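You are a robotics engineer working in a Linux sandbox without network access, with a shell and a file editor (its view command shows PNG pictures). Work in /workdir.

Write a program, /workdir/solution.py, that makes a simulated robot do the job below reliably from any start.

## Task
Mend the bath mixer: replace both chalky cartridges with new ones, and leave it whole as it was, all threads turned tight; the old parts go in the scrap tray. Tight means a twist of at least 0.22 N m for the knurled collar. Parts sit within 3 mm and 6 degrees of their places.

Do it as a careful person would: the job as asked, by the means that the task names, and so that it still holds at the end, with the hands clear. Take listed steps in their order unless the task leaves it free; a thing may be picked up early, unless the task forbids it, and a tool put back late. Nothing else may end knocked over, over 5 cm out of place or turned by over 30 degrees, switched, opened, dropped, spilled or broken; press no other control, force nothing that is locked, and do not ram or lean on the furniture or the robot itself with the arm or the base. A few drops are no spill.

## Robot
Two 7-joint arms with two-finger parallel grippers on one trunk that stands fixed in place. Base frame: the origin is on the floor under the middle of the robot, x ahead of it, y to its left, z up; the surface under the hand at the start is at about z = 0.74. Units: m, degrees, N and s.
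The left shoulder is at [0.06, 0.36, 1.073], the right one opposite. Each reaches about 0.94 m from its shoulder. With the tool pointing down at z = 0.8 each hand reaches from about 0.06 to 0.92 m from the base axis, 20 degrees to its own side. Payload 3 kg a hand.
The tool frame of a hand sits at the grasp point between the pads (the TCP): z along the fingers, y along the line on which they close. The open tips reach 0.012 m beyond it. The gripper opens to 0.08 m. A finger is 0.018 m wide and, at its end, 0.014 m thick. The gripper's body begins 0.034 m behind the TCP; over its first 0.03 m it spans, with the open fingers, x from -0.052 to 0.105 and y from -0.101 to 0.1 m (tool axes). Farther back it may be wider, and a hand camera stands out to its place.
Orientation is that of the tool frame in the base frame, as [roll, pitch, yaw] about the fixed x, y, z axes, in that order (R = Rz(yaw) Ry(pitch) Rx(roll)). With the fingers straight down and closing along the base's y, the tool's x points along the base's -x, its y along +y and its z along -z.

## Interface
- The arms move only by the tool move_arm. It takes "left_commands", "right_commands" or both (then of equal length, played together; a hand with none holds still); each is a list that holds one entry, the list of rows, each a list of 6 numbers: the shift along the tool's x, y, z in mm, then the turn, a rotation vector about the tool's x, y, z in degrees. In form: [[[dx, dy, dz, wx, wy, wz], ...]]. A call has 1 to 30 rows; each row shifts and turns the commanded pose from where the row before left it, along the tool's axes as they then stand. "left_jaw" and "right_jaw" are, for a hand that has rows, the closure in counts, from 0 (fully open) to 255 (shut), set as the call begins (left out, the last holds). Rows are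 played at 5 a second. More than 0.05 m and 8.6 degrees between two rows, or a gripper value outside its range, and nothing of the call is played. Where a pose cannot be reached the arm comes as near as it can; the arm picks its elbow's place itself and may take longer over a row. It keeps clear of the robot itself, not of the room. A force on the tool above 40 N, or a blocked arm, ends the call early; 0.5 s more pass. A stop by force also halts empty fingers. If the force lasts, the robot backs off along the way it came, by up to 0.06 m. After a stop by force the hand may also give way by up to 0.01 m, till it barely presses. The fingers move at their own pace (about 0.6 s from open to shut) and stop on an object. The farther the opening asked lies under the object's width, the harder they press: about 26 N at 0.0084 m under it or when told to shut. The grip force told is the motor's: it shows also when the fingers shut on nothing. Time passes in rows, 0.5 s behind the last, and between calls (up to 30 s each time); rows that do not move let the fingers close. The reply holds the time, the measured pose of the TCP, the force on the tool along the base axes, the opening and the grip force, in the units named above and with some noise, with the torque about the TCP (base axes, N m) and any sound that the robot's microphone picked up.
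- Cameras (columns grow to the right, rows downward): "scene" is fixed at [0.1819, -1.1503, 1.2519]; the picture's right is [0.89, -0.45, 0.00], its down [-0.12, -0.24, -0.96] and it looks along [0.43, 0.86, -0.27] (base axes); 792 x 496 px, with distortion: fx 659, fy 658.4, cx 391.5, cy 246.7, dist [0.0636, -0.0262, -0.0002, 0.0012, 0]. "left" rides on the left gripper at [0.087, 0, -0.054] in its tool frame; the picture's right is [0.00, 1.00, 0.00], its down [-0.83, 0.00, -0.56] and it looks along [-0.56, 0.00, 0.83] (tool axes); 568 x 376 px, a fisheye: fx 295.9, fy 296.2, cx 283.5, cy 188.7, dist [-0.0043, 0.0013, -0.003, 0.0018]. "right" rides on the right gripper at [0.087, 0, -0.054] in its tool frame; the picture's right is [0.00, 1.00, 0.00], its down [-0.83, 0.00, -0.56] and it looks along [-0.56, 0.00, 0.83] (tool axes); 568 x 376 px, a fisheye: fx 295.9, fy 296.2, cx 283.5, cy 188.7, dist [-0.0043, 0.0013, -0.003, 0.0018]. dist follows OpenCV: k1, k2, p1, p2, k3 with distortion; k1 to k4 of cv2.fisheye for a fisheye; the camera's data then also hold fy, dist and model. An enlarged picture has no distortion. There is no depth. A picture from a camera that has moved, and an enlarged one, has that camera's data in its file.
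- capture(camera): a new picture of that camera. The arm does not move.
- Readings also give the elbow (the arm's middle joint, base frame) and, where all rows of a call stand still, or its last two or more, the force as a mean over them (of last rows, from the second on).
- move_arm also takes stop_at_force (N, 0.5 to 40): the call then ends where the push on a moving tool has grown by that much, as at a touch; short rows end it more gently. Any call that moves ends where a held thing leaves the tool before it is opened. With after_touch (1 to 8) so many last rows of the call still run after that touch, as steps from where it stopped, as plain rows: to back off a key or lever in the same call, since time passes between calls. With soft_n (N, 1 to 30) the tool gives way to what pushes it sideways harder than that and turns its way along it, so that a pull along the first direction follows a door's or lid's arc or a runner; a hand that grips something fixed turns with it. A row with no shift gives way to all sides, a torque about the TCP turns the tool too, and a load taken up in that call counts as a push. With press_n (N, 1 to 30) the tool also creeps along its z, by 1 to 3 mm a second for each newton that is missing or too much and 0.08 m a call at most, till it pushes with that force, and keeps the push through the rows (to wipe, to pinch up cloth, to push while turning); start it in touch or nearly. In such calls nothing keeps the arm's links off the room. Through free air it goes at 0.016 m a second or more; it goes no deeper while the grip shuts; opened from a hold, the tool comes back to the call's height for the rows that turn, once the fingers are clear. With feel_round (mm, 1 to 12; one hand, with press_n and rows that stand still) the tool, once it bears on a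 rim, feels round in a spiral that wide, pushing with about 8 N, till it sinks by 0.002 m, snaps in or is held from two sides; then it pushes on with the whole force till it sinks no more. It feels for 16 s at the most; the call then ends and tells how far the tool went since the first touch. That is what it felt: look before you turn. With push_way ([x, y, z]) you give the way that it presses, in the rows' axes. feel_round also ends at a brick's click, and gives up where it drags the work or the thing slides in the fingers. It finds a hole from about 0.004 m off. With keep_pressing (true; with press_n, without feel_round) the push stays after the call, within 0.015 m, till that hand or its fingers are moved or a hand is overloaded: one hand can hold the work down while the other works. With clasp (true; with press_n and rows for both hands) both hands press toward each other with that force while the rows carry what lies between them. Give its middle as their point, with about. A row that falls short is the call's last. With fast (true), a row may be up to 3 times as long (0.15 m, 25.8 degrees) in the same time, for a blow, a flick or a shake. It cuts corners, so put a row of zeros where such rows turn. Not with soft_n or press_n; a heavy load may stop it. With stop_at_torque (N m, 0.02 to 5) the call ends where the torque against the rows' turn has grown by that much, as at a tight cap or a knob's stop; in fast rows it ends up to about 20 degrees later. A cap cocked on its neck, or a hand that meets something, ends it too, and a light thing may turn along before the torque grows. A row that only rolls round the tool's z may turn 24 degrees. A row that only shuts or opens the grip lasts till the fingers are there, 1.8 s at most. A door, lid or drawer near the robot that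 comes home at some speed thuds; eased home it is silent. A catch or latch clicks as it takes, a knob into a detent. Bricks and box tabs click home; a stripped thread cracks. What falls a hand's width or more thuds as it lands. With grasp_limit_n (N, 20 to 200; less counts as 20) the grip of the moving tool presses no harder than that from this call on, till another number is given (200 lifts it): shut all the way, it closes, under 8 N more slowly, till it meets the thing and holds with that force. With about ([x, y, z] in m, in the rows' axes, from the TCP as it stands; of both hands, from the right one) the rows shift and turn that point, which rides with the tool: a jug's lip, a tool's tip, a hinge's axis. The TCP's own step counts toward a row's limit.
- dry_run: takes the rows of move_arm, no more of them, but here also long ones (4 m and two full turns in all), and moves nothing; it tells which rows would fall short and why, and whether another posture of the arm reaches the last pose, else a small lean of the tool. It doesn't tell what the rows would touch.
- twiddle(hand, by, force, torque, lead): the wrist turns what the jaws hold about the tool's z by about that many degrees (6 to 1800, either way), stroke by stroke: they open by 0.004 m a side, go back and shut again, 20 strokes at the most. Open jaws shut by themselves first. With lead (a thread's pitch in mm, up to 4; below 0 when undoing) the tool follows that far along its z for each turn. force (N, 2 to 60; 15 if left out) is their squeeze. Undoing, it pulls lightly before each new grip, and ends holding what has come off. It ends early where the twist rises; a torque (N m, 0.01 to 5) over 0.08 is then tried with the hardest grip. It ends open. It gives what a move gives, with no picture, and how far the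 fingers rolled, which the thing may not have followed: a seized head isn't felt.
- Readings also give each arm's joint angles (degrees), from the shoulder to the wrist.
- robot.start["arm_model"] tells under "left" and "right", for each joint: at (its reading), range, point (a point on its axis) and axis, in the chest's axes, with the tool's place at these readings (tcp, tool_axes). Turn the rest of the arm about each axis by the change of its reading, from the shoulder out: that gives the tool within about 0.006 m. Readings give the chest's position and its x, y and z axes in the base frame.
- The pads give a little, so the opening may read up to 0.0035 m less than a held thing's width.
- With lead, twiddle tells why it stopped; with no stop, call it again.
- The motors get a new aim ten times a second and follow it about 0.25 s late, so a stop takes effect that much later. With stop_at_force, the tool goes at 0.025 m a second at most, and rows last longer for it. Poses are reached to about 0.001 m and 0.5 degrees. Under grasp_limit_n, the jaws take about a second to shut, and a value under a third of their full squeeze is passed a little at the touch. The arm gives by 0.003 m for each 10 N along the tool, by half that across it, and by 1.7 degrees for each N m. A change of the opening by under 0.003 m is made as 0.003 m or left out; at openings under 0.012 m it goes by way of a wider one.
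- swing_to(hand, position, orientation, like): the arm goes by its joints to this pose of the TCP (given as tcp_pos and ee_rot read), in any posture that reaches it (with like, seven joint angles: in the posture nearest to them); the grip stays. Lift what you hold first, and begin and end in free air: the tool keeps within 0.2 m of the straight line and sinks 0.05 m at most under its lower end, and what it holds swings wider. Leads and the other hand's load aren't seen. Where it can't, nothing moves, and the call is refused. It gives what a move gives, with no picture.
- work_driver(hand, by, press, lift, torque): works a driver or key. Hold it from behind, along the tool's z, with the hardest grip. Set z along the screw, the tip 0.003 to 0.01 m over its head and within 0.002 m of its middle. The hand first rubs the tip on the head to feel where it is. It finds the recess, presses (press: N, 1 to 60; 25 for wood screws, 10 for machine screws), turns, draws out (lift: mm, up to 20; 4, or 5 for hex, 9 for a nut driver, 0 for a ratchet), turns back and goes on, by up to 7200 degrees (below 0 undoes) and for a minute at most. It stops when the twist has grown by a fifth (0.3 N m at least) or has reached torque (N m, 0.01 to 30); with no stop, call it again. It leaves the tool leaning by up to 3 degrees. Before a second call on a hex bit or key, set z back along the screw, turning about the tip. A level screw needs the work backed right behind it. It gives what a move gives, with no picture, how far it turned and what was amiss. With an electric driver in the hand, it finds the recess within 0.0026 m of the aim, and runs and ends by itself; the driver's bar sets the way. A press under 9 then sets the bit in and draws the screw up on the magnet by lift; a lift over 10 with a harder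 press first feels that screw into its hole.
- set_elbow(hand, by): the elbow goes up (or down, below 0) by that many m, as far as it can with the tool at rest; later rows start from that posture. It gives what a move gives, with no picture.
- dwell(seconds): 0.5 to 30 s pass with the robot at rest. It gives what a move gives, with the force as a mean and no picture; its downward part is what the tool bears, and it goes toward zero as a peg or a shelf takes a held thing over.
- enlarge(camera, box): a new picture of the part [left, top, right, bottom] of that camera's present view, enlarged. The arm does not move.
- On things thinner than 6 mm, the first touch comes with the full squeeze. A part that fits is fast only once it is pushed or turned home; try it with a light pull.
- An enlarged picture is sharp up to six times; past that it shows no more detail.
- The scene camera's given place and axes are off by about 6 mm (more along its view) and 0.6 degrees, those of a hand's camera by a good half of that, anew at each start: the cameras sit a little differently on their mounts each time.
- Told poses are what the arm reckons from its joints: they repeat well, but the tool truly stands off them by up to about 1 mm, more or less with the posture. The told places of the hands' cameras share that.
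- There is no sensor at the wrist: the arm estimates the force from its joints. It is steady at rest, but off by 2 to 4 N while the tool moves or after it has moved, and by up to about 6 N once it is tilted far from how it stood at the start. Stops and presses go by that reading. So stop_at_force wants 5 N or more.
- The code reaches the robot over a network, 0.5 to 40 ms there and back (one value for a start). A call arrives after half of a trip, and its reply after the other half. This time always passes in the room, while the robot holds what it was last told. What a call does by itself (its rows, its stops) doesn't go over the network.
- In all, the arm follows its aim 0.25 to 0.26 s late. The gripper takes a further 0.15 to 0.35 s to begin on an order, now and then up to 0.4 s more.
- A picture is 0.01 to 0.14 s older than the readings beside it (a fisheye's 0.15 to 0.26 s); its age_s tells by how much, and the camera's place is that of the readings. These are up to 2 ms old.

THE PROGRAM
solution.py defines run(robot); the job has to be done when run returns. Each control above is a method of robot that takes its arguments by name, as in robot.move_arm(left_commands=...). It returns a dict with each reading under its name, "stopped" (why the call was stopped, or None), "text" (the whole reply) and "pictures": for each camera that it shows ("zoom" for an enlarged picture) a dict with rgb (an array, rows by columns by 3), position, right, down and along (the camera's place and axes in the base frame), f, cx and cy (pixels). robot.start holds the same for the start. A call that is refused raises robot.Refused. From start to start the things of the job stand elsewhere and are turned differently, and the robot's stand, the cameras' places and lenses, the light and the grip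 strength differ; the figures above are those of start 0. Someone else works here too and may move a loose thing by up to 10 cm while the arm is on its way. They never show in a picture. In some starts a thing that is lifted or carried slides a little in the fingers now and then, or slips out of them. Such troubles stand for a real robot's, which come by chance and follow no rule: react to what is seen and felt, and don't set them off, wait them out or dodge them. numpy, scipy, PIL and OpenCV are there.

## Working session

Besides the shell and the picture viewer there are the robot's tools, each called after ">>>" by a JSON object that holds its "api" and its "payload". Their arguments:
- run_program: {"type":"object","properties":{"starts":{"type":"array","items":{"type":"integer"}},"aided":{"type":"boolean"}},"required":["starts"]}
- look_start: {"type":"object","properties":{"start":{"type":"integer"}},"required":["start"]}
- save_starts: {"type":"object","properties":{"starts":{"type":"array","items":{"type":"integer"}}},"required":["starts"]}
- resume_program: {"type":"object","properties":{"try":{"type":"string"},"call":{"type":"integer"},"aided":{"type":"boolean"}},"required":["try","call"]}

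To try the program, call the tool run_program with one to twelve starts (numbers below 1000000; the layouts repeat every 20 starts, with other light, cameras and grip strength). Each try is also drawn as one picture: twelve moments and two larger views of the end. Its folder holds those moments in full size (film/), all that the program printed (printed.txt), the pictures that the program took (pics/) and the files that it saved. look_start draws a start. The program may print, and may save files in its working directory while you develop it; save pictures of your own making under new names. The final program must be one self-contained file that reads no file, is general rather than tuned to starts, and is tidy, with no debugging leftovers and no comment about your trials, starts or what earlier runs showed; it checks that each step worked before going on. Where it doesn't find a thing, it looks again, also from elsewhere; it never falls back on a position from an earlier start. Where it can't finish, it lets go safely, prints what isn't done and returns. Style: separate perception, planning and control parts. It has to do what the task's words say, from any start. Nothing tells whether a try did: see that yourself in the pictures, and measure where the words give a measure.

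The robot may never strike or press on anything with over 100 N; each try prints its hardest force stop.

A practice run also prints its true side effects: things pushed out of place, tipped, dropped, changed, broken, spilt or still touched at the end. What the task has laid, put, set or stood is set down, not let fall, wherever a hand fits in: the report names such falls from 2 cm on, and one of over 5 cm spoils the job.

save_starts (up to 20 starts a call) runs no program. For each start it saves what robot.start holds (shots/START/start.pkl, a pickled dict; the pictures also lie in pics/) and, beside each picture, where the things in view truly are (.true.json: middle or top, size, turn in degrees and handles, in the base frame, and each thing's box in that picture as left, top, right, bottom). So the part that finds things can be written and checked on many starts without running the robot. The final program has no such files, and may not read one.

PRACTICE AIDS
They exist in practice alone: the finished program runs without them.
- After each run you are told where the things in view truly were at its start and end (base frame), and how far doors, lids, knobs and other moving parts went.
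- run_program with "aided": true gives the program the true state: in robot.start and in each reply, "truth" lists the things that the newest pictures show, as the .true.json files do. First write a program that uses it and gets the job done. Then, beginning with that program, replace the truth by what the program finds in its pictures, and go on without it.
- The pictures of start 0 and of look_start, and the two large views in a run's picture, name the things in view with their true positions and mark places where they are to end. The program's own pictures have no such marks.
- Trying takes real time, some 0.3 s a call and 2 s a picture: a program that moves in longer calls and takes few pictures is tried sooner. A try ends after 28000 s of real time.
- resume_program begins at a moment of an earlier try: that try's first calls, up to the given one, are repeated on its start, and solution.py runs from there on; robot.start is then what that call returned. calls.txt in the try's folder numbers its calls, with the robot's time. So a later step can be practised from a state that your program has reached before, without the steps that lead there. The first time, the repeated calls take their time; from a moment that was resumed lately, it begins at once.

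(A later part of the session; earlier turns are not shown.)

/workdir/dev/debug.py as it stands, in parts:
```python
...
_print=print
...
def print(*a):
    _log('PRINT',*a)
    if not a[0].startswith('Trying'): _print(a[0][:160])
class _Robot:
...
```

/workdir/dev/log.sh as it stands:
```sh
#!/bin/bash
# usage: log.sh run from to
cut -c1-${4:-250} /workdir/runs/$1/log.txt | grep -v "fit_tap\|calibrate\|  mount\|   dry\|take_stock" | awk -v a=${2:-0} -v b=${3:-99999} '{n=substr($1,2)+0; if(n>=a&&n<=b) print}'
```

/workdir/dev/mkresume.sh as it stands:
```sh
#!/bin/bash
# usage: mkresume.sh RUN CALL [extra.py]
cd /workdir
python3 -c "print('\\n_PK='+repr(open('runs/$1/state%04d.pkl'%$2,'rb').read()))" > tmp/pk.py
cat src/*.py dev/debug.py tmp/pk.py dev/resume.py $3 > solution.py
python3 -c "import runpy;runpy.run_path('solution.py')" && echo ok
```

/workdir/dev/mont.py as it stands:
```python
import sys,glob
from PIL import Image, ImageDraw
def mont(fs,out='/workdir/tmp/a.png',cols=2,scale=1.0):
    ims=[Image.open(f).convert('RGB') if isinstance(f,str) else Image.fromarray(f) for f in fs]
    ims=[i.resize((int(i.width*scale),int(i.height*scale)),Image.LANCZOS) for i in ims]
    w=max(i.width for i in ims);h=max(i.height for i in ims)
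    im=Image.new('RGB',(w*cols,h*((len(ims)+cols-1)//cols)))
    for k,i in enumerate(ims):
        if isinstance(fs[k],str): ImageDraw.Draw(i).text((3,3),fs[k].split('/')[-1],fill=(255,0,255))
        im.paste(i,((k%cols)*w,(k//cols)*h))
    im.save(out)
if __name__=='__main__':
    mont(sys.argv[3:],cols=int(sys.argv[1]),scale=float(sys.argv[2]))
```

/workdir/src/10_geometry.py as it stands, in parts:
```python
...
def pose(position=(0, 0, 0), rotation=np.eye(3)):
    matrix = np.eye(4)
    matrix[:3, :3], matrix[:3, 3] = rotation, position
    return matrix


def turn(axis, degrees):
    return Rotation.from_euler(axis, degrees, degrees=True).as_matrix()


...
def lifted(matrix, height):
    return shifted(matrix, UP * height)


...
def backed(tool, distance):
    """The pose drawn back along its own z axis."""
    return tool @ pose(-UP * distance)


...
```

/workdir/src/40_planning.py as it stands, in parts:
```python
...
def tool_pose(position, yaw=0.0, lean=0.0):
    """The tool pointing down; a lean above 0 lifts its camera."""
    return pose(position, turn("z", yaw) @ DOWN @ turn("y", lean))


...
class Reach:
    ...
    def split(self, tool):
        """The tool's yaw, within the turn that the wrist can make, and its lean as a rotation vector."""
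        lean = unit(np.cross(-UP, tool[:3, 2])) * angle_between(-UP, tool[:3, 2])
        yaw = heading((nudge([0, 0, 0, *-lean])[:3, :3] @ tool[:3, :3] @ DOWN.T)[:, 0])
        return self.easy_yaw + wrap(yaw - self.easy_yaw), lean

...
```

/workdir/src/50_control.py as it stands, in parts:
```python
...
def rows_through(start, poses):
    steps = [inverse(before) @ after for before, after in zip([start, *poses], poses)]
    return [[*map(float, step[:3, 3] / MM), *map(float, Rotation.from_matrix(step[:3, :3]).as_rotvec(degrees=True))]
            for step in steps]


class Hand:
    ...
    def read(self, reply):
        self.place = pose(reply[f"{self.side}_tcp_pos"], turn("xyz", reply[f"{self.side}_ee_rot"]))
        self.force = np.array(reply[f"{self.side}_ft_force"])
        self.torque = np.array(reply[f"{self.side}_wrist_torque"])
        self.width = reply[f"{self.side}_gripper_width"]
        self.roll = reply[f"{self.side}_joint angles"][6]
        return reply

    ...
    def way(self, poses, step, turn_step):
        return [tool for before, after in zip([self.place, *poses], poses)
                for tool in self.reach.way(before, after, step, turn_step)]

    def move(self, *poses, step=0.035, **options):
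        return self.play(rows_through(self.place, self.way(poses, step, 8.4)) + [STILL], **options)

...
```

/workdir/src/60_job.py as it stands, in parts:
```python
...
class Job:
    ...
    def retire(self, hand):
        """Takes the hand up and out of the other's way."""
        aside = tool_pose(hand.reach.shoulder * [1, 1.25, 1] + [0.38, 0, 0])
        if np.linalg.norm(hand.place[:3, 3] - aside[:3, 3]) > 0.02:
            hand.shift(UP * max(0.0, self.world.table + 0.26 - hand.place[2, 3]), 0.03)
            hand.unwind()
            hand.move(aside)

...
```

```bash
cd /workdir && grep -n "PRINT\|DROP\|hand_over\|lay_down" runs/026_start13/log.txt | cut -c1-130 | head -50; grep -c "dry" runs/026_start13/log.txt; grep "hot handle" runs/026_start12/log.txt | grep -v "^.*plan\|pick" | cut -c1-150 | tail -22
```

```text
80:[91 t135] DROP cold handle [ 0.4926 -0.1154  0.7781]
81:[93 t138] PRINT Trying again, as the cold handle slipped out.
97:[116 t179] DROP hot handle [0.6046 0.1262 0.8106]
98:[118 t182] PRINT Trying again, as the hot handle slipped out.
159:[221 t607] PRINT Trying again, as the cold collar did not come along.
172:[246 t681] PRINT Trying again, as the cold collar slipped out.
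217:[326 t801] DROP new cartridge [ 0.7383 -0.0046  0.7779]
218:[328 t804] PRINT Trying again, as the new cartridge slipped out.
232:[348 t844] hand_over ['right', 'new cartridge', 'left']
249:[379 t887] PRINT Trying again, as the left hand fell short.
263:[392 t887] hand_over ['left', 'new cartridge', 'right']
264:[392 t887] lay_down ['left', 'new cartridge']
268:[399 t906] PRINT Trying again, as the left hand fell short.
517:[657 t1042] PRINT Trying again, as the left hand fell short.
786:[928 t1190] lay_down ['left', 'new cartridge']
918:[1203 t1532] hand_over ['left', 'hot handle', 'right']
942:[1262 t1632] hand_over ['right', 'cold handle', 'left']
943:[1262 t1632] lay_down ['right', 'cold handle']
957:[1284 t1669] hand_over ['right', 'cold handle', 'left']
958:[1284 t1669] lay_down ['right', 'cold handle']
978:[1321 t1724] PRINT Trying again, as the cold handle is not where it was put.
1021:[1396 t1856] PRINT The mixer is mended.
318
[24 t27]   fit11 check_on_tap hot handle sup 0.70 [0.6802 0.0959 0.8461] tilt 0.3 yaw 0 moved [ 0. -0.  0.] err [ 0.2  0.8 -0.4] 1.0s
[29 t35]   fit14 check_on_tap hot handle sup 0.69 [0.6795 0.096  0.8461] tilt 0.2 yaw 0 moved [-0.1 -0.1  0. ] err [-0.5  1.  -0.4] 1.0s
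[34 t43]   fit17 check_on_tap hot handle sup 0.68 [0.6793 0.096  0.8462] tilt 0.3 yaw 0 moved [-0.1 -0.1 -0. ] err [-0.6  1.  -0.3] 1.1s
[39 t49]   fit20 check_on_tap hot handle sup 0.63 [0.6797 0.0963 0.8465] tilt 0.0 yaw 0 moved [0.1 0.  0.2] err [-0.3  1.3 -0. ] 1.3s
[44 t59]   fit23 check_on_tap hot handle sup 0.68 [0.6796 0.0956 0.8459] tilt 0.2 yaw 0 moved [ 0.  -0.2 -0. ] err [-0.4  0.7 -0.6] 0.9s
[111 t166]   fit48 check_on_tap hot handle sup 0.69 [0.6795 0.0956 0.8461] tilt 0.1 yaw 0 moved [ 0.1 -0.1  0.1] err [-0.5  0.6 -0.4] 1.0s
[117 t178]   fit49 check_grip hot handle sup 0.65 [0.6794 0.0963 0.8766] tilt 0.9 yaw -0 moved [-0.   0.   0.5] err [0.2 0.4 0.1] 0.7s
[121 t184]   fit50 check_grip hot handle sup 0.65 [0.4799 0.1806 0.7779] tilt 0.2 yaw 45 moved [ 0.   0.4 -0.1] err [-0.1  0.6  0.4] 0.7s
[122 t184] stand ['left', 'hot handle']
[128 t191]   fit51 check_grip hot handle sup 0.70 [0.4798 0.1803 0.7406] tilt 0.2 yaw 45 moved [0.1 0.6 0.1] err [-0.3  0.4  0.1] 0.6s
[128 t191] release ['left', 'hot handle']
[132 t196]   fit52 check hot handle sup 0.65 [0.4795 0.1797 0.7403] tilt 0.2 yaw 45 moved [-0.3 -0.6  0.3] err [-0.6 -0.3 -0.2] 0.9s
[530 t1027]   fit135 check hot handle sup 0.51 [0.4756 0.1847 0.7404] tilt 0.4 yaw 34 moved [-3.9  4.9  0.4] err [-0.5  0.6 -0.1] 0.9s
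[536 t1037]   fit136 check_grip hot handle sup 0.67 [0.476  0.1851 0.7609] tilt 0.5 yaw 34 moved [0.4 0.6 0.7] err [-0.1  0.1  0.4] 0.7s
[537 t1037] fit_on ['left', 'hot handle', 'hot tap']
[541 t1044]   fit137 check_grip hot handle sup 0.65 [0.6789 0.0949 0.8813] tilt 0.5 yaw 0 moved [-0.1  0.2  0. ] err [-0.  -0.2  0.8] 0.5s
[543 t1047]   fit139 check_grip hot handle sup 0.65 [0.6798 0.0958 0.8701] tilt 0.4 yaw -0 moved [ 0.1  0.3 -0. ] err [-0.1  0.9  0.6] 0.5s
[561 t1069] release ['left', 'hot handle', 'hot tap']
[565 t1073]   fit142 check_on_tap hot handle sup 0.69 [0.6803 0.0957 0.8471] tilt 0.1 yaw 0 moved [0.1 0.  0.1] err [0.3 0.7 0.6] 1.2s
[619 t1159]   fit156 check_on_tap hot handle sup 0.71 [0.68   0.0963 0.8462] tilt 0.1 yaw 0 moved [ 0.2  0.1 -0.1] err [-0.   1.2 -0.3] 1.0s
```

```bash
cd /workdir && ls shots | tr '\n' ' '; python3 - <<'E'
import json,glob
for s in range(20):
    fs=sorted(glob.glob(f'shots/{s}/pics/*.true.json'))
    seen={}
    for f in fs:
        d=json.load(open(f))
        for t in (d if isinstance(d,list) else d.get('things',d)):
            seen[t['name']]=t
    if s==0: print(list(seen.values())[:3])
    print(s,' | '.join(f"{n[:14]} {t.get('centre',t.get('top'))[0]:.2f},{t.get('centre',t.get('top'))[1]:.2f}" for n,t in seen.items() if any(k in n for k in('tray','handle','block','new'))))
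E
```

```text
0 1 10 11 12 13 14 15 16 17 18 19 2 3 4 5 6 7 8 9 [{'name': 'brass cartridge', 'centre': [0.69, 0.336, 0.772], 'size': [0.027, 0.027, 0.064], 'yaw': 35.0, 'tilt': 0, 'foot_top_z': [0.74, 0.804], 'box': [290, 247, 301, 273]}, {'name': 'hot tap handle', 'centre': [0.73, 0.045, 0.863], 'size': [0.057, 0.057, 0.033], 'yaw': -90.0, 'tilt': 0, 'foot_top_z': [0.846, 0.879], 'box': [346, 244, 372, 262]}, {'name': 'cold tap handle', 'centre': [0.73, -0.105, 0.863], 'size': [0.057, 0.057, 0.033], 'yaw': -90.0, 'tilt': 0, 'foot_top_z': [0.846, 0.879], 'box': [378, 263, 406, 283]}]
0 hot tap handle 0.73,0.04 | cold tap handl 0.73,-0.10 | scrap tray 0.85,-0.30 | spares block 0.74,0.24
1 hot tap handle 0.68,0.14 | cold tap handl 0.68,-0.01 | scrap tray 0.55,-0.21 | spares block 0.69,0.34
2 hot tap handle 0.78,0.10 | cold tap handl 0.78,-0.06 | scrap tray 0.64,-0.25
3 hot tap handle 0.68,0.04 | cold tap handl 0.68,-0.10 | scrap tray 0.56,-0.21 | spares block 0.69,0.24
4 hot tap handle 0.73,0.14 | cold tap handl 0.73,-0.01 | scrap tray 0.73,-0.22 | spares block 0.74,0.34
5 hot tap handle 0.73,0.04 | cold tap handl 0.73,-0.10 | scrap tray 0.67,-0.24
6 hot tap handle 0.68,0.10 | cold tap handl 0.68,-0.06 | scrap tray 0.71,-0.29 | spares block 0.69,0.29
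7 hot tap handle 0.68,0.20 | cold tap handl 0.68,0.04 | scrap tray 0.61,-0.09 | spares block 0.69,0.39
8 hot tap handle 0.68,0.10 | cold tap handl 0.68,-0.06 | scrap tray 0.62,-0.31
9 hot tap handle 0.68,0.10 | cold tap handl 0.68,-0.06 | scrap tray 0.75,-0.24 | spares block 0.69,0.29
10 hot tap handle 0.68,0.04 | cold tap handl 0.68,-0.10 | scrap tray 0.62,-0.36 | spares block 0.69,0.24
11 hot tap handle 0.68,0.10 | cold tap handl 0.68,-0.06 | scrap tray 0.60,-0.22 | spares block 0.69,0.29
12 hot tap handle 0.68,0.10 | cold tap handl 0.68,-0.06 | scrap tray 0.66,-0.20 | spares block 0.69,0.29
13 hot tap handle 0.68,0.10 | cold tap handl 0.68,-0.06 | scrap tray 0.61,-0.21 | spares block 0.69,0.29
14 hot tap handle 0.68,0.20 | cold tap handl 0.68,0.04 | scrap tray 0.62,-0.17
15 hot tap handle 0.68,0.04 | cold tap handl 0.68,-0.10 | scrap tray 0.68,-0.27 | spares block 0.69,0.24
16 hot tap handle 0.68,-0.01 | cold tap handl 0.68,-0.15 | scrap tray 0.62,-0.36 | spares block 0.69,0.19
17 hot tap handle 0.68,0.10 | cold tap handl 0.68,-0.06 | scrap tray 0.72,-0.30 | spares block 0.69,0.29
18 hot tap handle 0.68,0.04 | cold tap handl 0.68,-0.10 | scrap tray 0.63,-0.30 | spares block 0.69,0.24
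19 hot tap handle 0.68,0.20 | cold tap handl 0.68,0.04 | scrap tray 0.65,-0.14 | spares block 0.69,0.39
```

```bash
cd /workdir && python3 dev/mont.py 3 1.0 runs/026_start12/fit011.jpg runs/026_start12/fit052.jpg runs/026_start12/fit135.jpg; ls runs/026_start12/pics | head -5; dev/log.sh 026_start13 348 400 330 | grep -v "lost \[\]"
```

```text
000_left.json
000_left.png
000_right.json
000_right.png
000_scene.json
[348 t844]   fit106 check_grip new cartridge sup 0.71 [ 0.7908 -0.0112  0.7705] tilt 81.6 yaw 12 moved [ 0.7 -0.4  1.1] err [0.8 0.1 1.2] 0.7s
[348 t844] hand_over ['right', 'new cartridge', 'left']
[355 t857]   fit107 check_grip new cartridge sup 0.75 [ 0.455  -0.006   0.8179] tilt 54.0 yaw 67 moved [0.5 0.  0. ] err [-0.2 -0.1  1.7] 0.6s
[358 t866]    move_arm left {'stop_at_force': 9} p [0.446, 0.0275, 0.8425] [-174.8, 53.5, 112.7] F [0.1, 3.1, 1.7] T [-0.15, -0.1, -0.05] w 0.0417 g 0.1  []
[365 t875]   fit108 check_grip new cartridge sup 0.76 [ 0.4553 -0.0059  0.8168] tilt 54.3 yaw 67 moved [ 0.2 -0.1 -1.2] err [-0.1 -0.   0.5] 0.6s
[375 t884]    move_arm left {} p [0.4532, 0.0247, 0.8221] [-162.5, 17.1, 151.8] F [0.5, 0.6, 1.0] T [-0.15, 0.09, 0.02] w 0.0172 g 44.0  ['left hand out of reach, approached as far as the arm can: row 10 (row 10: joint 1, 6 at its end (1 is at the shoulder); short by 0.003 m and 6.0 degrees)']
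[376 t885]    move_arm left {} p [0.453, 0.0255, 0.8227] [-162.5, 17.1, 152.3] F [0.0, 0.0, 1.0] T [-0.11, -0.02, -0.12] w 0.0172 g 43.8  ['left hand out of reach, approached as far as the arm can: row 1 (row 1: joint 1, 6 at its end (1 is at the shoulder); short by 0.002 m and 5.0 degrees)']
[377 t885]   fit109 check_grip new cartridge sup 0.78 [0.455  0.0098 0.7826] tilt 22.1 yaw 121 moved [-2.4  1.2 -1. ] err [-0.1 -0.3  0.2] 0.6s
[378 t885] stand ['left', 'new cartridge']
[379 t887]    move_arm left {} p [0.4526, 0.0266, 0.8223] [-162.9, 16.7, 152.6] F [0.2, -0.2, 0.7] T [-0.03, -0.11, -0.06] w 0.0172 g 44.1  ['left hand out of reach, approached as far as the arm can: row 1 (row 1: joint 1, 6 at its end (1 is at the shoulder); short by 0.005 m and 5.0 degrees)']
[379 t887] PRINT Trying again, as the left hand fell short.
[380 t887]   fit110 check_grip new cartridge sup 0.78 [0.4547 0.0111 0.782 ] tilt 21.6 yaw 121 moved [ 0.1 -0.3  0. ] err [-0.4 -0.4 -0.2] 0.6s
[392 t887] hand_over ['left', 'new cartridge', 'right']
[392 t887] lay_down ['left', 'new cartridge']
[395 t900]    move_arm left {'stop_at_force': 6} p [0.4497, 0.294, 0.7838] [179.8, -0.2, -179.8] F [0.3, 1.3, 1.1] T [-0.33, -0.05, -0.08] w 0.0172 g 44.0 STOP ['stopped in row 17 (left hand): force']
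[396 t901] release ['left', 'new cartridge']
[399 t906]    move_arm left {'left_jaw': 77} p [0.4484, 0.2947, 0.8235] [-179.8, 0.4, -179.8] F [1.5, 1.7, 0.9] T [-0.32, 0.16, -0.07] w 0.0562 g 0.0  ['left hand out of reach, approached as far as the arm can: row 1 (row 1: joint 1, 6 at its end (1 is at the shoulder); short by 0.021 m and 1.0 degrees)']
[399 t906] PRINT Trying again, as the left hand fell short.
[399 t906] plan ['new cartridge']
```

View /workdir/tmp/a.png

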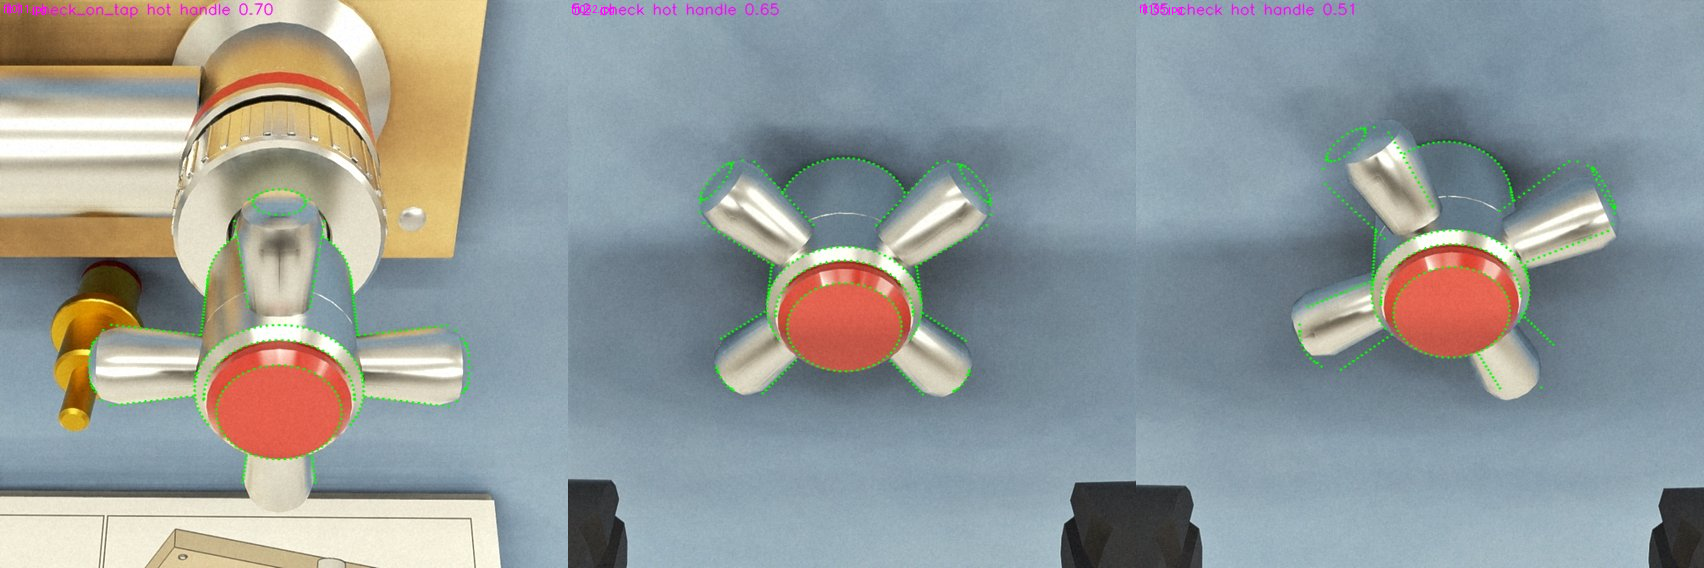

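```bash
cd /workdir && python3 - <<'E'
import pickle,numpy as np
np.set_printoptions(precision=3,suppress=True,linewidth=150)
s=pickle.load(open('shots/13/start.pkl','rb'))
for side in('left','right'):
    m=s['arm_model'][side]
    for k,v in m.items(): print(side,k,np.array(v).tolist() if k in('at','range') else np.array(v))
E
cat dev/resume.py; ls runs/026_start13/state*; ls exp
```

```text
left at [8.46, -14.4, 7.81, 135.8, 2.24, 58.54, 14.89]
left range [[-164.0, 164.0], [-99.0, 99.0], [-164.0, 164.0], [6.0, 174.0], [-164.0, 164.0], [-33.0, 179.0], [-209.0, 119.0]]
left point [[ 0.06   0.36   0.   ]
 [ 0.06   0.36   0.   ]
 [-0.018  0.372  0.306]
 [ 0.059  0.349  0.326]
 [ 0.416  0.251  0.196]
 [ 0.416  0.251  0.196]
 [ 0.501  0.228  0.089]]
left axis [[ 0.     0.    -1.   ]
 [ 0.147  0.989  0.   ]
 [ 0.246 -0.037 -0.969]
 [ 0.276  0.961  0.034]
 [-0.824  0.218  0.523]
 [ 0.256  0.967  0.001]
 [ 0.001 -0.001  1.   ]]
left slides [False False False False False False False]
left tcp [ 0.501  0.228 -0.011]
left tool_axes [[-1.    -0.001  0.001]
 [-0.001  1.     0.001]
 [-0.001  0.001 -1.   ]]
right at [12.5, -16.67, 8.28, 129.73, 2.58, 66.78, 19.36]
right range [[-164.0, 164.0], [-99.0, 99.0], [-164.0, 164.0], [6.0, 174.0], [-164.0, 164.0], [-33.0, 179.0], [-209.0, 119.0]]
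right point [[ 0.06  -0.36   0.   ]
 [ 0.06  -0.36   0.   ]
 [-0.029 -0.38   0.303]
 [ 0.045 -0.351  0.326]
 [ 0.407 -0.219  0.251]
 [ 0.407 -0.219  0.251]
 [ 0.491 -0.19   0.144]]
right axis [[ 0.     0.     1.   ]
 [-0.216  0.976  0.   ]
 [-0.28  -0.062  0.958]
 [-0.349  0.936 -0.041]
 [ 0.867  0.306 -0.394]
 [-0.333  0.943  0.   ]
 [ 0.     0.    -1.   ]]
right slides [False False False False False False False]
right tcp [ 0.491 -0.19   0.044]
right tool_axes [[-1.    -0.001 -0.   ]
 [-0.001  1.     0.   ]
 [ 0.     0.    -1.   ]]

_init=Job.__init__
def _restore(self,robot):
    d=_pickle.loads(_PK); now=robot.start; robot.start=d['start']; _init(self,robot); w=self.world
    for h,(m,t) in zip(self.hands,d['cams']): h.camera.mount,h.camera.table_tone=m,t; h.read(robot.dwell(seconds=0.5))
    get=lambda i: None if i is None else self.hands[i=='right'] if isinstance(i,str) else w.things[i]
    for t,(l,lost,r,i) in zip(w.things,d['things']): t.local,t.lost,t.rested,t.holder=l,lost,r,get(i)
    for t,(a,b,i) in zip(w.taps,d['taps']): t.handle_turn,t.tight,t.new=a,b,get(i)
    w.mixer,w.leaflet=d['mixer'],d['leaflet']
Job.__init__=_restore
runs/026_start13/state0080.pkl
runs/026_start13/state0093.pkl
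runs/026_start13/state0101.pkl
runs/026_start13/state0118.pkl
runs/026_start13/state0126.pkl
runs/026_start13/state0176.pkl
runs/026_start13/state0221.pkl
runs/026_start13/state0229.pkl
runs/026_start13/state0246.pkl
runs/026_start13/state0252.pkl
runs/026_start13/state0278.pkl
runs/026_start13/state0308.pkl
runs/026_start13/state0328.pkl
runs/026_start13/state0336.pkl
runs/026_start13/state0364.pkl
runs/026_start13/state0379.pkl
runs/026_start13/state0399.pkl
runs/026_start13/state0657.pkl
runs/026_start13/state0938.pkl
runs/026_start13/state0972.pkl
runs/026_start13/state1055.pkl
runs/026_start13/state1104.pkl
runs/026_start13/state1146.pkl
runs/026_start13/state1188.pkl
runs/026_start13/state1217.pkl
runs/026_start13/state1249.pkl
runs/026_start13/state1272.pkl
runs/026_start13/state1294.pkl
runs/026_start13/state1321.pkl
runs/026_start13/state1332.pkl
drops.py
hand1.py
probe.py
```

```bash
cd /workdir && cat > exp/posture.py <<'E'

def run(robot):
    job=Job(_Robot(robot)); h=job.hands[0]; r=job.robot
    def show(tag,rep=None):
        rep=rep or r.dwell(seconds=0.5); h.read(rep)
        _print(tag,rep['left_tcp_pos'],rep['left_ee_rot'],'J',rep['left_joint angles'],'E',rep['left_elbow'],'| R',rep['right_joint angles'],[l for l in rep['text'].split('\n') if not l.startswith(('left_','right_','chest','t:'))])
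    show('start')
    job.retire(job.hands[1]); show('retired')
    target=pose([0.4532,0.0247,0.8221],turn('xyz',[-162.5,12,151.8]))
    _print(r.dry_run(left_commands=[rows_through(h.place,h.way([target],0.4,60))])['text'])
    for t in h.way([lifted(target,0.03)],0.035,15):
        h.move(t); show('  step')
    show('elbow up',r.set_elbow(hand='left',by=0.3))
    _print(r.dry_run(left_commands=[rows_through(h.place,h.way([target],0.4,60))])['text'])
    show('elbow down',r.set_elbow(hand='left',by=-0.1))
    show('elbow up',r.set_elbow(hand='left',by=0.3))
    h.move(tool_pose([0.45,0.2,0.9])); show('moved')
    h.move(tool_pose([0.45,0.3,0.83])); show('moved')
    try:
        rep=r.dwell(seconds=0.5)
        show('swing',r.swing_to(hand='left',position=rep['left_tcp_pos'],orientation=rep['left_ee_rot'],like=[8.46,-14.4,7.81,135.8,2.24,58.54,14.89]))
    except robot.Refused as e: _print('refused',e)
E
dev/mkresume.sh 026_start13 364 exp/posture.py
```

```text
ok
```

>>> {"api": "resume_program", "payload": {"try": "026_start13", "call": 364}}

```text
start 13: the program ran to its end; ended at 908 s after 27 calls; force stops 0; side effects: mixer hot is still touched; picture: runs/027_start13/film.png
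truly, at the start (base frame, m): brass cartridge middle [0.793, 0.163, 0.772], turned -7.0 degrees; hot tap handle middle [0.68, 0.095, 0.863], turned -90.0 degrees; brass cartridge middle [0.584, 0.246, 0.772], turned -62.0 degrees; cold tap handle middle [0.68, -0.055, 0.863], turned -90.0 degrees; knurled collar middle [0.68, 0.095, 0.821], turned -90.0 degrees; knurled collar middle [0.68, -0.055, 0.821], turned -90.0 degrees; chalky cartridge middle [0.68, 0.095, 0.832], turned -90.0 degrees; chalky cartridge middle [0.68, -0.055, 0.832], turned -90.0 degrees; scrap tray top [0.607, -0.215, 0.744], turned -54.0 degrees; spares block middle [0.69, 0.29, 0.749], turned -90.0 degrees; scrap tray middle [0.607, -0.215, 0.752], turned -54.0 degrees
truly, at the end (base frame, m): brass cartridge middle [0.449, 0.3, 0.819], turned 166.0 degrees; hot tap handle middle [0.648, 0.209, 0.756], turned 20.0 degrees; brass cartridge middle [0.584, 0.246, 0.772], turned -62.0 degrees; cold tap handle middle [0.484, -0.095, 0.758], turned -20.0 degrees; knurled collar middle [0.481, 0.18, 0.75], turned -45.0 degrees; knurled collar middle [0.428, -0.186, 0.75], turned 115.0 degrees; chalky cartridge middle [0.594, -0.196, 0.776], turned -135.0 degrees; chalky cartridge middle [0.621, -0.234, 0.776], turned -135.0 degrees; scrap tray top [0.607, -0.215, 0.744], turned -54.0 degrees; spares block middle [0.69, 0.29, 0.749], turned -90.0 degrees; scrap tray middle [0.607, -0.215, 0.752], turned -54.0 degrees
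start [0.4457, 0.0268, 0.8422] [-174.9, 53.5, 112.6] J [138.1, -72.5, -107.1, 150.0, 26.1, -31.0, -101.1] E [0.342, 0.5068, 1.145] | R [-56.0, 63.8, 81.8, 159.7, 30.8, -24.9, 49.9] []
retired [0.4452, 0.027, 0.8422] [-174.9, 53.5, 112.6] J [138.1, -72.5, -107.1, 150.1, 26.0, -31.0, -101.1] E [0.3421, 0.5079, 1.145] | R [-138.2, 42.6, 131.5, 144.1, -32.5, 70.6, 14.0] []
every row is in reach
  step [0.4471, 0.027, 0.8438] [-166.5, 45.5, 123.6] J [142.0, -63.2, -105.5, 147.7, 38.3, -27.0, -94.3] E [0.339, 0.477, 1.1959] | R [-138.2, 42.6, 131.5, 144.1, -32.5, 70.7, 14.0] []
  step [0.4481, 0.0257, 0.8466] [-162.3, 37.2, 132.3] J [147.4, -52.2, -106.0, 144.6, 51.3, -21.5, -87.8] E [0.3252, 0.4348, 1.2493] | R [-138.2, 42.6, 131.4, 144.1, -32.5, 70.7, 14.0] []
  step [0.45, 0.0258, 0.8479] [-160.3, 28.3, 138.9] J [159.4, -33.5, -115.9, 140.9, 64.4, -6.8, -79.5] E [0.2779, 0.363, 1.316] | R [-138.8, 42.2, 131.9, 144.2, -32.0, 70.4, 13.6] []
  step [0.4517, 0.0246, 0.8503] [-160.7, 20.1, 145.1] J [163.7, -26.3, -126.5, 145.5, 16.6, -0.6, -24.2] E [0.2552, 0.348, 1.335] | R [-138.7, 42.1, 131.9, 144.2, -32.0, 70.4, 13.6] []
  step [0.4534, 0.0251, 0.8524] [-162.3, 12.1, 152.1] J [163.4, -25.2, -129.9, 143.0, -10.6, 8.1, 9.1] E [0.2531, 0.351, 1.336] | R [-138.8, 42.2, 131.9, 144.2, -32.0, 70.4, 13.6] []
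elbow up [0.4534, 0.0251, 0.8523] [-162.3, 12.1, 152.1] J [163.4, -25.2, -129.9, 143.0, -10.6, 8.1, 9.1] E [0.2531, 0.351, 1.336] | R [-138.8, 42.2, 131.9, 144.2, -32.0, 70.4, 13.6] ['left hand out of reach, approached as far as the arm can: row 1']
every row is in reach
elbow down [0.453, 0.0254, 0.8524] [-162.3, 12.1, 152.1] J [138.7, -53.7, -110.8, 136.2, -73.5, 30.0, 51.9] E [0.3149, 0.482, 1.237] | R [-138.7, 42.2, 131.9, 144.2, -32.0, 70.4, 13.6] []
elbow up [0.453, 0.0254, 0.8528] [-162.5, 11.9, 151.9] J [160.5, -26.7, -128.3, 142.5, -18.9, 8.9, 15.3] E [0.259, 0.361, 1.3319] | R [-138.7, 42.1, 131.9, 144.2, -32.0, 70.4, 13.6] ['left hand out of reach, approached as far as the arm can: row 1']
moved [0.4499, 0.1997, 0.8997] [-179.8, -0.1, -179.7] J [134.3, 8.6, -109.7, 151.7, 15.7, 32.1, 11.3] E [0.1019, 0.2918, 1.3901] | R [-138.7, 42.2, 131.9, 144.2, -32.0, 70.4, 13.7] []
moved [0.4502, 0.3001, 0.8302] [179.9, 0.2, 179.7] J [128.7, -11.0, -125.9, 155.9, -28.0, 19.6, 28.6] E [0.1801, 0.4022, 1.374] | R [-138.7, 42.2, 131.9, 144.2, -32.0, 70.4, 13.7] []
refused it found no way there; nothing moved
```

```bash
cd /workdir && cat > exp/posture.py <<'E'

def run(robot):
    job=Job(_Robot(robot)); h=job.hands[0]; r=job.robot
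    def show(tag,rep=None):
        rep=rep or r.dwell(seconds=0.5); [x.read(rep) for x in job.hands]
        _print(tag,rep['t'],rep['left_tcp_pos'],rep['left_ee_rot'],'J',rep['left_joint angles'],'| R',rep['right_tcp_pos'],rep['right_joint angles'],[l for l in rep['text'].split('\n') if not l.startswith(('left_','right_','chest','t:'))])
        return rep
    def swing(side,like,pos=None,rot=None):
        rep=r.dwell(seconds=0.5)
        try: show('swing '+side,r.swing_to(hand=side,position=pos or rep[side+'_tcp_pos'],orientation=rot or rep[side+'_ee_rot'],like=like))
        except robot.Refused as e: _print('refused',side,like,e)
    job.retire(job.hands[1]); show('retired')
    like=[0,-15,0,135,0,60,0]
    swing('right',like)
    h.move(backed(h.place,0.1)); show('backed')
    h.move(tool_pose([0.45,0.2,0.85])); show('moved')
    swing('left',like)
    h.move(tool_pose([0.5,0.2,0.9])); show('moved')
    swing('left',like)
    job.retire(h); show('retired')
    swing('left',like)
    swing('left',like,[0.5,0.3,1.08],[180,0,180])
E
dev/mkresume.sh 026_start13 364 exp/posture.py
```

```text
ok
```

>>> {"api": "resume_program", "payload": {"try": "026_start13", "call": 364}}

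```text
start 13: the program ran to its end; ended at 916 s after 24 calls; force stops 0; side effects: none; picture: runs/028_start13/film.png
truly, at the start (base frame, m): brass cartridge middle [0.793, 0.163, 0.772], turned -7.0 degrees; hot tap handle middle [0.68, 0.095, 0.863], turned -90.0 degrees; brass cartridge middle [0.584, 0.246, 0.772], turned -62.0 degrees; cold tap handle middle [0.68, -0.055, 0.863], turned -90.0 degrees; knurled collar middle [0.68, 0.095, 0.821], turned -90.0 degrees; knurled collar middle [0.68, -0.055, 0.821], turned -90.0 degrees; chalky cartridge middle [0.68, 0.095, 0.832], turned -90.0 degrees; chalky cartridge middle [0.68, -0.055, 0.832], turned -90.0 degrees; scrap tray top [0.607, -0.215, 0.744], turned -54.0 degrees; spares block middle [0.69, 0.29, 0.749], turned -90.0 degrees; scrap tray middle [0.607, -0.215, 0.752], turned -54.0 degrees
truly, at the end (base frame, m): brass cartridge middle [0.509, 0.462, 0.755], turned 124.0 degrees; hot tap handle middle [0.648, 0.209, 0.756], turned 20.0 degrees; brass cartridge middle [0.584, 0.246, 0.772], turned -62.0 degrees; cold tap handle middle [0.484, -0.095, 0.758], turned -20.0 degrees; knurled collar middle [0.481, 0.18, 0.75], turned -45.0 degrees; knurled collar middle [0.428, -0.186, 0.75], turned 115.0 degrees; chalky cartridge middle [0.594, -0.196, 0.776], turned -135.0 degrees; chalky cartridge middle [0.621, -0.234, 0.776], turned -135.0 degrees; scrap tray top [0.607, -0.215, 0.744], turned -54.0 degrees; spares block middle [0.69, 0.29, 0.749], turned -90.0 degrees; scrap tray middle [0.607, -0.215, 0.752], turned -54.0 degrees
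retired 883.9 [0.4452, 0.0271, 0.8422] [-174.9, 53.5, 112.6] J [138.1, -72.5, -107.1, 150.1, 26.0, -31.1, -101.1] | R [0.4404, -0.4505, 1.072] [-138.8, 42.7, 131.8, 144.5, -32.6, 70.2, 14.0] []
swing right 890.4 [0.4452, 0.0271, 0.8422] [-174.9, 53.5, 112.6] J [138.1, -72.5, -107.1, 150.1, 26.0, -31.1, -101.1] | R [0.4411, -0.4505, 1.0721] [-8.5, -27.7, -4.5, 146.3, -2.4, 61.1, -11.2] []
backed 892.8 [0.4231, 0.1044, 0.902] [-174.9, 53.5, 112.6] J [115.9, -60.1, -94.7, 163.5, 29.5, -20.3, -98.1] | R [0.4404, -0.4504, 1.0719] [-8.6, -27.8, -4.5, 146.4, -2.4, 61.2, -11.1] []
moved 897.5 [0.45, 0.2003, 0.8491] [-179.9, 0.2, 179.7] J [150.1, -8.5, -130.9, 152.1, -16.7, 22.9, 33.9] | R [0.4404, -0.4503, 1.0719] [-8.5, -27.8, -4.4, 146.4, -2.4, 61.2, -11.1] []
refused left [0, -15, 0, 135, 0, 60, 0] it found no way there; nothing moved
moved 901.0 [0.4999, 0.1997, 0.8997] [-179.8, -0.2, -179.8] J [137.7, -7.4, -118.9, 143.1, -11.2, 34.0, 28.1] | R [0.4404, -0.4503, 1.0719] [-8.5, -27.8, -4.4, 146.4, -2.4, 61.2, -11.1] []
refused left [0, -15, 0, 135, 0, 60, 0] it found no way there; nothing moved
retired 906.8 [0.4396, 0.4499, 1.0731] [179.9, -0.1, -179.9] J [125.6, 35.1, -142.7, 145.3, 22.3, 65.7, -32.0] | R [0.4404, -0.4504, 1.0719] [-8.5, -27.8, -4.5, 146.4, -2.4, 61.2, -11.1] []
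swing left 913.1 [0.4394, 0.4497, 1.0731] [-179.9, -0.3, -180.0] J [-7.8, -27.8, -5.1, 146.2, -2.6, 61.8, -11.1] | R [0.4404, -0.4503, 1.0719] [-8.5, -27.8, -4.4, 146.4, -2.4, 61.2, -11.1] []
swing left 916.1 [0.5001, 0.301, 1.0802] [179.9, 0.2, 179.8] J [2.7, -18.4, 4.6, 137.1, 1.6, 61.1, 6.2] | R [0.4405, -0.4502, 1.0719] [-8.5, -27.8, -4.4, 146.4, -2.4, 61.2, -11.1] []
```

```bash
cd /workdir && dev/log.sh 026_start18 655 770 200 | grep -v "lost \[\]\|recognise.*sup 0.[0-3]"; echo; dev/log.sh 026_start13 1188 1340 200 | grep -v "lost \[\]\|recognise.*sup 0.[0-3]"
```

```text
[659 t1341]    lost ['hot handle'] strays [] leaflet True
[665 t1348]   fit211 recognise hot handle sup 0.72 [ 0.3303 -0.1722  0.7511] tilt 62.4 yaw -5 moved [-18.2   3.    0.4] err [-0.7 -1.   0.7] 2.0s
[665 t1348] plan ['hot handle']
[666 t1348]    -> right [ 0.3364 -0.1889  0.7605] yaw 110 lean 0 0.02 0.055 None
[666 t1348] pick ['hot handle']
[672 t1360]   fit212 check hot handle sup 0.65 [ 0.3312 -0.1706  0.7511] tilt 62.2 yaw -5 moved [ 0.8  1.7 -0.2] err [0.1 0.7 0.8] 0.9s
[674 t1365]    move_arm right {'stop_at_force': 9} p [0.3369, -0.1874, 0.76] [-180.0, 0.0, -70.1] F [1.9, 0.6, 0.4] T [0.0, 0.21, -0.03] w 0.0561 g 0.1  []
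[676 t1369] PRINT Trying again, as the fingers missed the hot handle.
[676 t1369] plan ['hot handle']
[677 t1369]    -> right [ 0.3372 -0.1872  0.7605] yaw -70 lean 12 0.02 0.055 None
[677 t1369] pick ['hot handle']
[683 t1382]   fit213 check hot handle sup 0.53 [ 0.3338 -0.1791  0.7513] tilt 61.3 yaw -5 moved [ 2.6 -8.6  0.1] err [-0.1  1.4  1.2] 0.9s
[685 t1387]    move_arm right {'stop_at_force': 9} p [0.3398, -0.195, 0.7602] [180.0, -11.8, 110.9] F [0.7, 0.7, 0.2] T [-0.18, 0.05, -0.01] w 0.0561 g 0.1  []
[687 t1391] PRINT Trying again, as the fingers missed the hot handle.
[687 t1391] plan ['hot handle']
[688 t1391]    -> right [ 0.34   -0.1955  0.7606] yaw 111 lean 30 0.02 0.055 None
[688 t1391] pick ['hot handle']
[694 t1403]   fit214 check hot handle sup 0.71 [ 0.3355 -0.184   0.7505] tilt 61.2 yaw -4 moved [ 1.7 -4.9 -0.4] err [-0.1  0.6  0.5] 0.9s
[696 t1408]    move_arm right {'stop_at_force': 9} p [0.3424, -0.1997, 0.7601] [-179.8, 30.2, -67.7] F [1.2, -0.4, 1.0] T [-0.05, 0.2, 0.12] w 0.0561 g 0.2  []
[700 t1412]   fit215 check_grip hot handle sup 0.71 [ 0.3357 -0.1853  0.7721] tilt 56.6 yaw -6 moved [ 0.4 -1.1  0.2] err [-0.1  0.9  1.2] 0.8s
[705 t1420]   fit216 check_grip hot handle sup 0.64 [ 0.4791 -0.0001  0.7781] tilt 0.2 yaw -120 moved [-0.7 -0.2  0.3] err [-0.8  0.9  0.6] 0.8s
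[706 t1420] stand ['right', 'hot handle']
[712 t1426]   fit217 check_grip hot handle sup 0.69 [0.4802 0.0002 0.7407] tilt 0.3 yaw -120 moved [-0.2  0.2  0.1] err [-0.8  1.3  0.2] 0.8s
[712 t1426] release ['right', 'hot handle']
[716 t1431]   fit218 check hot handle sup 0.64 [0.4807 0.0003 0.7402] tilt 0.1 yaw -120 moved [0.5 0.1 0.2] err [-0.4  1.3 -0.3] 1.0s
[716 t1431] plan ['hot handle']
[719 t1438]    -> left [0.4807 0.0003 0.76  ] yaw 15 lean 0 0.02 0.055 None
[719 t1438] pick ['hot handle']
[725 t1450]   fit219 check hot handle sup 0.61 [ 0.4808 -0.0009  0.7402] tilt 0.2 yaw -120 moved [ 0.2 -1.2  0.2] err [-0.2  0.2 -0.3] 1.0s
[727 t1455]    move_arm left {'stop_at_force': 9} p [0.4803, -0.001, 0.7593] [179.9, 0.0, -165.4] F [1.8, -0.6, 0.8] T [-0.02, 0.16, 0.07] w 0.0561 g 0.1  []
[731 t1460]   fit220 check_grip hot handle sup 0.65 [ 0.4811 -0.0006  0.7604] tilt 0.5 yaw -120 moved [0.3 0.9 0.9] err [0.1 0.3 0.9] 0.7s
[732 t1460] fit_on ['left', 'hot handle', 'hot tap']
[737 t1467]   fit221 check_grip hot handle sup 0.68 [0.6804 0.0448 0.8796] tilt 0.2 yaw -90 moved [-0.2  0.1  0.2] err [-0.7  0.8  1.1] 0.5s
[740 t1470]   fit223 check_grip hot handle sup 0.69 [0.6802 0.0455 0.8698] tilt 0.3 yaw -90 moved [-0.   0.2 -0.3] err [0.2 0.4 0.3] 0.5s
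[760 t1493] release ['left', 'hot handle', 'hot tap']
[764 t1498]   fit226 check_on_tap hot handle sup 0.62 [0.6801 0.0445 0.8452] tilt 0.1 yaw -90 moved [ 0.  -0.1  0. ] err [ 0.1 -0.6 -1.3] 1.1s
[764 t1498] plan ['cold handle']
[767 t1505]    -> right [ 0.4783 -0.1818  0.76  ] yaw -1 lean 0 0.02 0.055 None
[767 t1505] pick ['cold handle']

[1188 t1509]   fit150 check_on_tap hot collar sup 0.76 [0.6798 0.0947 0.8175] tilt 0.5 yaw 60 moved [-0.2 -0.   0.2] err [-0.1 -0.4  0. ] 0.9s
[1188 t1509] plan ['hot handle']
[1189 t1509]    -> left [0.6482 0.2092 0.7555] yaw 65 lean 0 0.02 0.055 None
[1189 t1509] pick ['hot handle']
[1194 t1517]   fit151 check spares block sup 0.92 [0.6898 0.2907 0.739 ] tilt 0.4 yaw 90 moved [-0.6 -1.  -1. ] err [-0.2  0.7 -1. ] 0.8s
[1196 t1521]   fit152 check hot handle sup 0.64 [0.6481 0.2086 0.7723] tilt 179.4 yaw -160 moved [-0.  -0.6 -0.7] err [ 0.2 -0.2 -0.2] 1.0s
[1198 t1527]    move_arm left {'stop_at_force': 9} p [0.6476, 0.2082, 0.756] [179.7, 0.2, -114.5] F [2.4, 3.0, 0.7] T [-0.5, 0.3, -0.01] w 0.0562 g 0.1  []
[1203 t1532]   fit153 check_grip hot handle sup 0.51 [0.6481 0.2082 0.7931] tilt 178.8 yaw -159 moved [-0.  -0.6  0.2] err [ 0.2 -0.5 -0.4] 0.8s
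[1203 t1532]   fit154 check_grip hot handle sup 0.54 [0.648  0.2082 0.793 ] tilt 178.4 yaw -159 moved [-0.1 -0.7  0.1] err [ 0.2 -0.4 -0.5] 1.6s
[1203 t1532] hand_over ['left', 'hot handle', 'right']
[1211 t1546]   fit155 check_grip hot handle sup 0.50 [0.4514 0.0173 0.8878] tilt 95.0 yaw -5 moved [-0.3 -0.1 -0.1] err [ 0.3 -0.1  0.4] 0.8s
[1211 t1546]   fit156 check_grip hot handle sup 0.49 [0.4514 0.0173 0.8878] tilt 95.0 yaw -5 moved [-0.3 -0.1 -0.1] err [ 0.2 -0.1  0.4] 1.7s
[1214 t1558]    move_arm right {'stop_at_force': 9} p [0.45, -0.0026, 0.8858] [101.4, 60.0, -167.8] F [-2.1, -4.1, 1.8] T [-0.44, -0.7, -0.09] w 0.055 g 0.1  []
[1218 t1565]   fit157 check_grip hot handle sup 0.66 [0.4512 0.0175 0.8889] tilt 95.4 yaw -5 moved [-0.4 -0.6  1. ] err [ 0.4 -0.9  1.4] 0.7s
[1221 t1574] fit_on ['right', 'hot handle', 'hot tap']
[1224 t1580]   fit158 check_grip hot handle sup 0.73 [0.6802 0.0945 0.8792] tilt 0.2 yaw -90 moved [0.4 0.3 0. ] err [ 0.1 -0.5  0.7] 0.6s
[1227 t1584]   fit160 check_grip hot handle sup 0.73 [0.6803 0.0954 0.8703] tilt 0.5 yaw -90 moved [ 0.2  0.6 -0.1] err [0.4 0.4 0.8] 0.5s
[1245 t1606] release ['right', 'hot handle', 'hot tap']
[1249 t1611]   fit163 check_on_tap hot handle sup 0.67 [0.6798 0.0956 0.8468] tilt 0.2 yaw -90 moved [-0.2  0.   0.1] err [-0.1  0.6  0.3] 1.3s
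[1249 t1611] plan ['cold handle']
[1250 t1611]    -> right [ 0.4841 -0.0916  0.7605] yaw -85 lean 0 0.02 0.055 None
[1250 t1611] pick ['cold handle']
[1255 t1622]   fit164 check cold handle sup 0.62 [ 0.4852 -0.1095  0.7515] tilt 62.1 yaw 160 moved [-0.3 -0.2  0.2] err [0.1 0.1 1.2] 1.0s
[1257 t1628]    move_arm right {'stop_at_force': 9} p [0.4841, -0.0924, 0.7615] [-180.0, 0.0, 94.8] F [-3.3, 1.2, 0.8] T [-0.25, -0.23, -0.09] w 0.0562 g 0.1  []
[1260 t1631]    move_arm right {'right_jaw': 255} p [0.4845, -0.0904, 0.7654] [179.9, -0.3, 94.9] F [-1.4, 1.3, 0.6] T [-0.26, -0.18, -0.21] w 0.0328 g 41.9 STOP ['stopped in row 1 (right hand): the f
[1262 t1632]   fit165 check_grip cold handle sup 0.42 [ 0.4864 -0.1056  0.7714] tilt 61.9 yaw 161 moved [0.2 3.7 0.3] err [ 0.2  0.9 -0.8] 0.8s
[1262 t1632]   fit166 check_grip cold handle sup 0.70 [ 0.4862 -0.1079  0.7766] tilt 72.7 yaw 168 moved [-0.2  3.9  1.1] err [ 0.1 -0.2  1.5] 1.5s
[1262 t1632] hand_over ['right', 'cold handle', 'left']
[1262 t1632] lay_down ['right', 'cold handle']
[1267 t1646]    move_arm right {'stop_at_force': 6} p [0.4382, -0.2397, 0.7645] [179.7, -10.6, -174.5] F [-2.1, 1.2, 2.8] T [-0.15, -0.23, 0.06] w 0.032 g 38.1 STOP ['stopped in row 24 (right hand): f
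[1268 t1647] release ['right', 'cold handle']
[1272 t1651]   fit167 check cold handle sup 0.58 [ 0.4565 -0.2379  0.7511] tilt 62.3 yaw -114 moved [ 2.4  1.5 -2.3] err [-0.1  0.7  0.8] 0.9s
[1272 t1651] plan ['cold handle']
[1273 t1651]    -> right [ 0.4388 -0.2383  0.7605] yaw 1 lean 0 0.02 0.055 None
[1273 t1651] pick ['cold handle']
[1279 t1661]   fit168 check cold handle sup 0.60 [ 0.4563 -0.2379  0.7512] tilt 62.3 yaw -113 moved [-0.2  0.   0.1] err [-0.3  0.7  0.9] 1.0s
[1281 t1666]    move_arm right {'stop_at_force': 9} p [0.4383, -0.2385, 0.7609] [-179.7, 0.2, -178.2] F [-1.8, -0.1, 2.0] T [-0.04, -0.04, 0.09] w 0.0558 g 0.0  []
[1282 t1667]    move_arm right {'right_jaw': 255} p [0.4399, -0.2371, 0.7653] [-179.9, 0.2, -178.1] F [-4.0, 0.3, 4.7] T [-0.15, -0.15, -0.09] w 0.0328 g 42.3 STOP ['stopped in row 2 (right hand): the
[1284 t1669]   fit169 check_grip cold handle sup 0.38 [ 0.4543 -0.2375  0.7716] tilt 62.6 yaw -114 moved [-1.6 -0.1  0.7] err [-1.3  0.3 -0.9] 0.8s
[1284 t1669]   fit170 check_grip cold handle sup 0.71 [ 0.4563 -0.2368  0.7765] tilt 72.9 yaw -104 moved [-2.2  0.5  2. ] err [-0.4  0.6  1.4] 1.5s
[1284 t1669] hand_over ['right', 'cold handle', 'left']
[1284 t1669] lay_down ['right', 'cold handle']
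[1289 t1680]    move_arm right {'stop_at_force': 6} p [0.4399, -0.2407, 0.7635] [-179.6, -10.4, -178.8] F [-1.3, -0.7, 2.5] T [-0.17, -0.24, 0.07] w 0.0328 g 41.8 STOP ['stopped in row 24 (right hand)
[1290 t1681] release ['right', 'cold handle']
[1294 t1686]   fit171 check cold handle sup 0.58 [ 0.4553 -0.2403  0.7504] tilt 61.1 yaw -112 moved [ 0.6 -0.1 -2.5] err [-0.1 -0.2  0.3] 1.0s
[1294 t1686] plan ['cold handle']
[1295 t1686]    -> right [ 0.4379 -0.2414  0.7606] yaw 3 lean 0 0.02 0.055 None
[1295 t1686] pick ['cold handle']
[1301 t1695]   fit172 check cold handle sup 0.61 [ 0.4552 -0.2402  0.7505] tilt 61.0 yaw -112 moved [-0.1  0.1 -0.5] err [-0.2 -0.2  0.5] 1.0s
[1303 t1700]    move_arm right {'stop_at_force': 9} p [0.4375, -0.2413, 0.7604] [-180.0, -0.3, -176.0] F [-2.0, 0.2, 3.1] T [-0.21, -0.2, 0.19] w 0.0558 g 0.2  []
[1306 t1704]   fit173 check_grip cold handle sup 0.31 [ 0.4559 -0.2401  0.7645] tilt 60.6 yaw -112 moved [ 1.6  0.2 -1.4] err [ 2.5  0.9 -2.4] 0.7s
[1306 t1704]   fit174 check_grip cold handle sup 0.67 [ 0.4537 -0.2401  0.7707] tilt 70.9 yaw -104 moved [-3. -0.  1.] err [-0.8  0.8  1.1] 1.5s
[1311 t1714]   fit175 check_grip cold handle sup 0.70 [ 0.4393 -0.2365  0.7815] tilt 14.8 yaw -29 moved [ 0.1 -0.8  0. ] err [0.3 0.4 1.4] 0.7s
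[1312 t1714] stand ['right', 'cold handle']
[1317 t1719]   fit176 check_grip cold handle sup 0.70 [ 0.4386 -0.2366  0.7442] tilt 14.9 yaw -29 moved [-0.4  0.2  0.2] err [-0.3  0.4  1.1] 0.7s
[1317 t1719] release ['right', 'cold handle']
[1321 t1724]   fit177 check cold handle sup 0.42 [ 0.4359 -0.2272  0.7429] tilt 12.0 yaw -29 moved [-2.7  9.4 -0.3] err [-1.2  2.5  2.1] 0.8s
[1321 t1724] PRINT Trying again, as the cold handle is not where it was put.
[1321 t1724] find_again ['cold handle']
[1327 t1733]   fit178 recognise scrap tray sup 0.47 [ 0.5901 -0.2266  0.74  ] tilt 0.3 yaw 126 moved [18.7 -3.9  0. ] err  1.2s
[1332 t1733]   fit187 recognise cold handle sup 0.53 [ 0.438  -0.2329  0.74  ] tilt 0.2 yaw 60 moved [-5.6 -0.   0. ] err [-0.   0.1 -0.5] 1.1s
[1332 t1733] plan ['cold handle']
[1333 t1733]    -> right [ 0.438  -0.2329  0.76  ] yaw 15 lean 0 0.02 0.055 None
[1333 t1733] pick ['cold handle']
[1337 t1761]   fit189 recognise scrap tray sup 0.68 [ 0.6088 -0.2149  0.7388] tilt 0.3 yaw 126 moved [12.3  5.7 -1.2] err [ 1.8  0.1 -0.7] 1.2s
[1339 t1765]   fit190 check cold handle sup 0.65 [ 0.4381 -0.2331  0.7408] tilt 0.3 yaw 60 moved [ 0.1 -0.2  0.8] err [ 0.1 -0.1  0.3] 0.9s
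```

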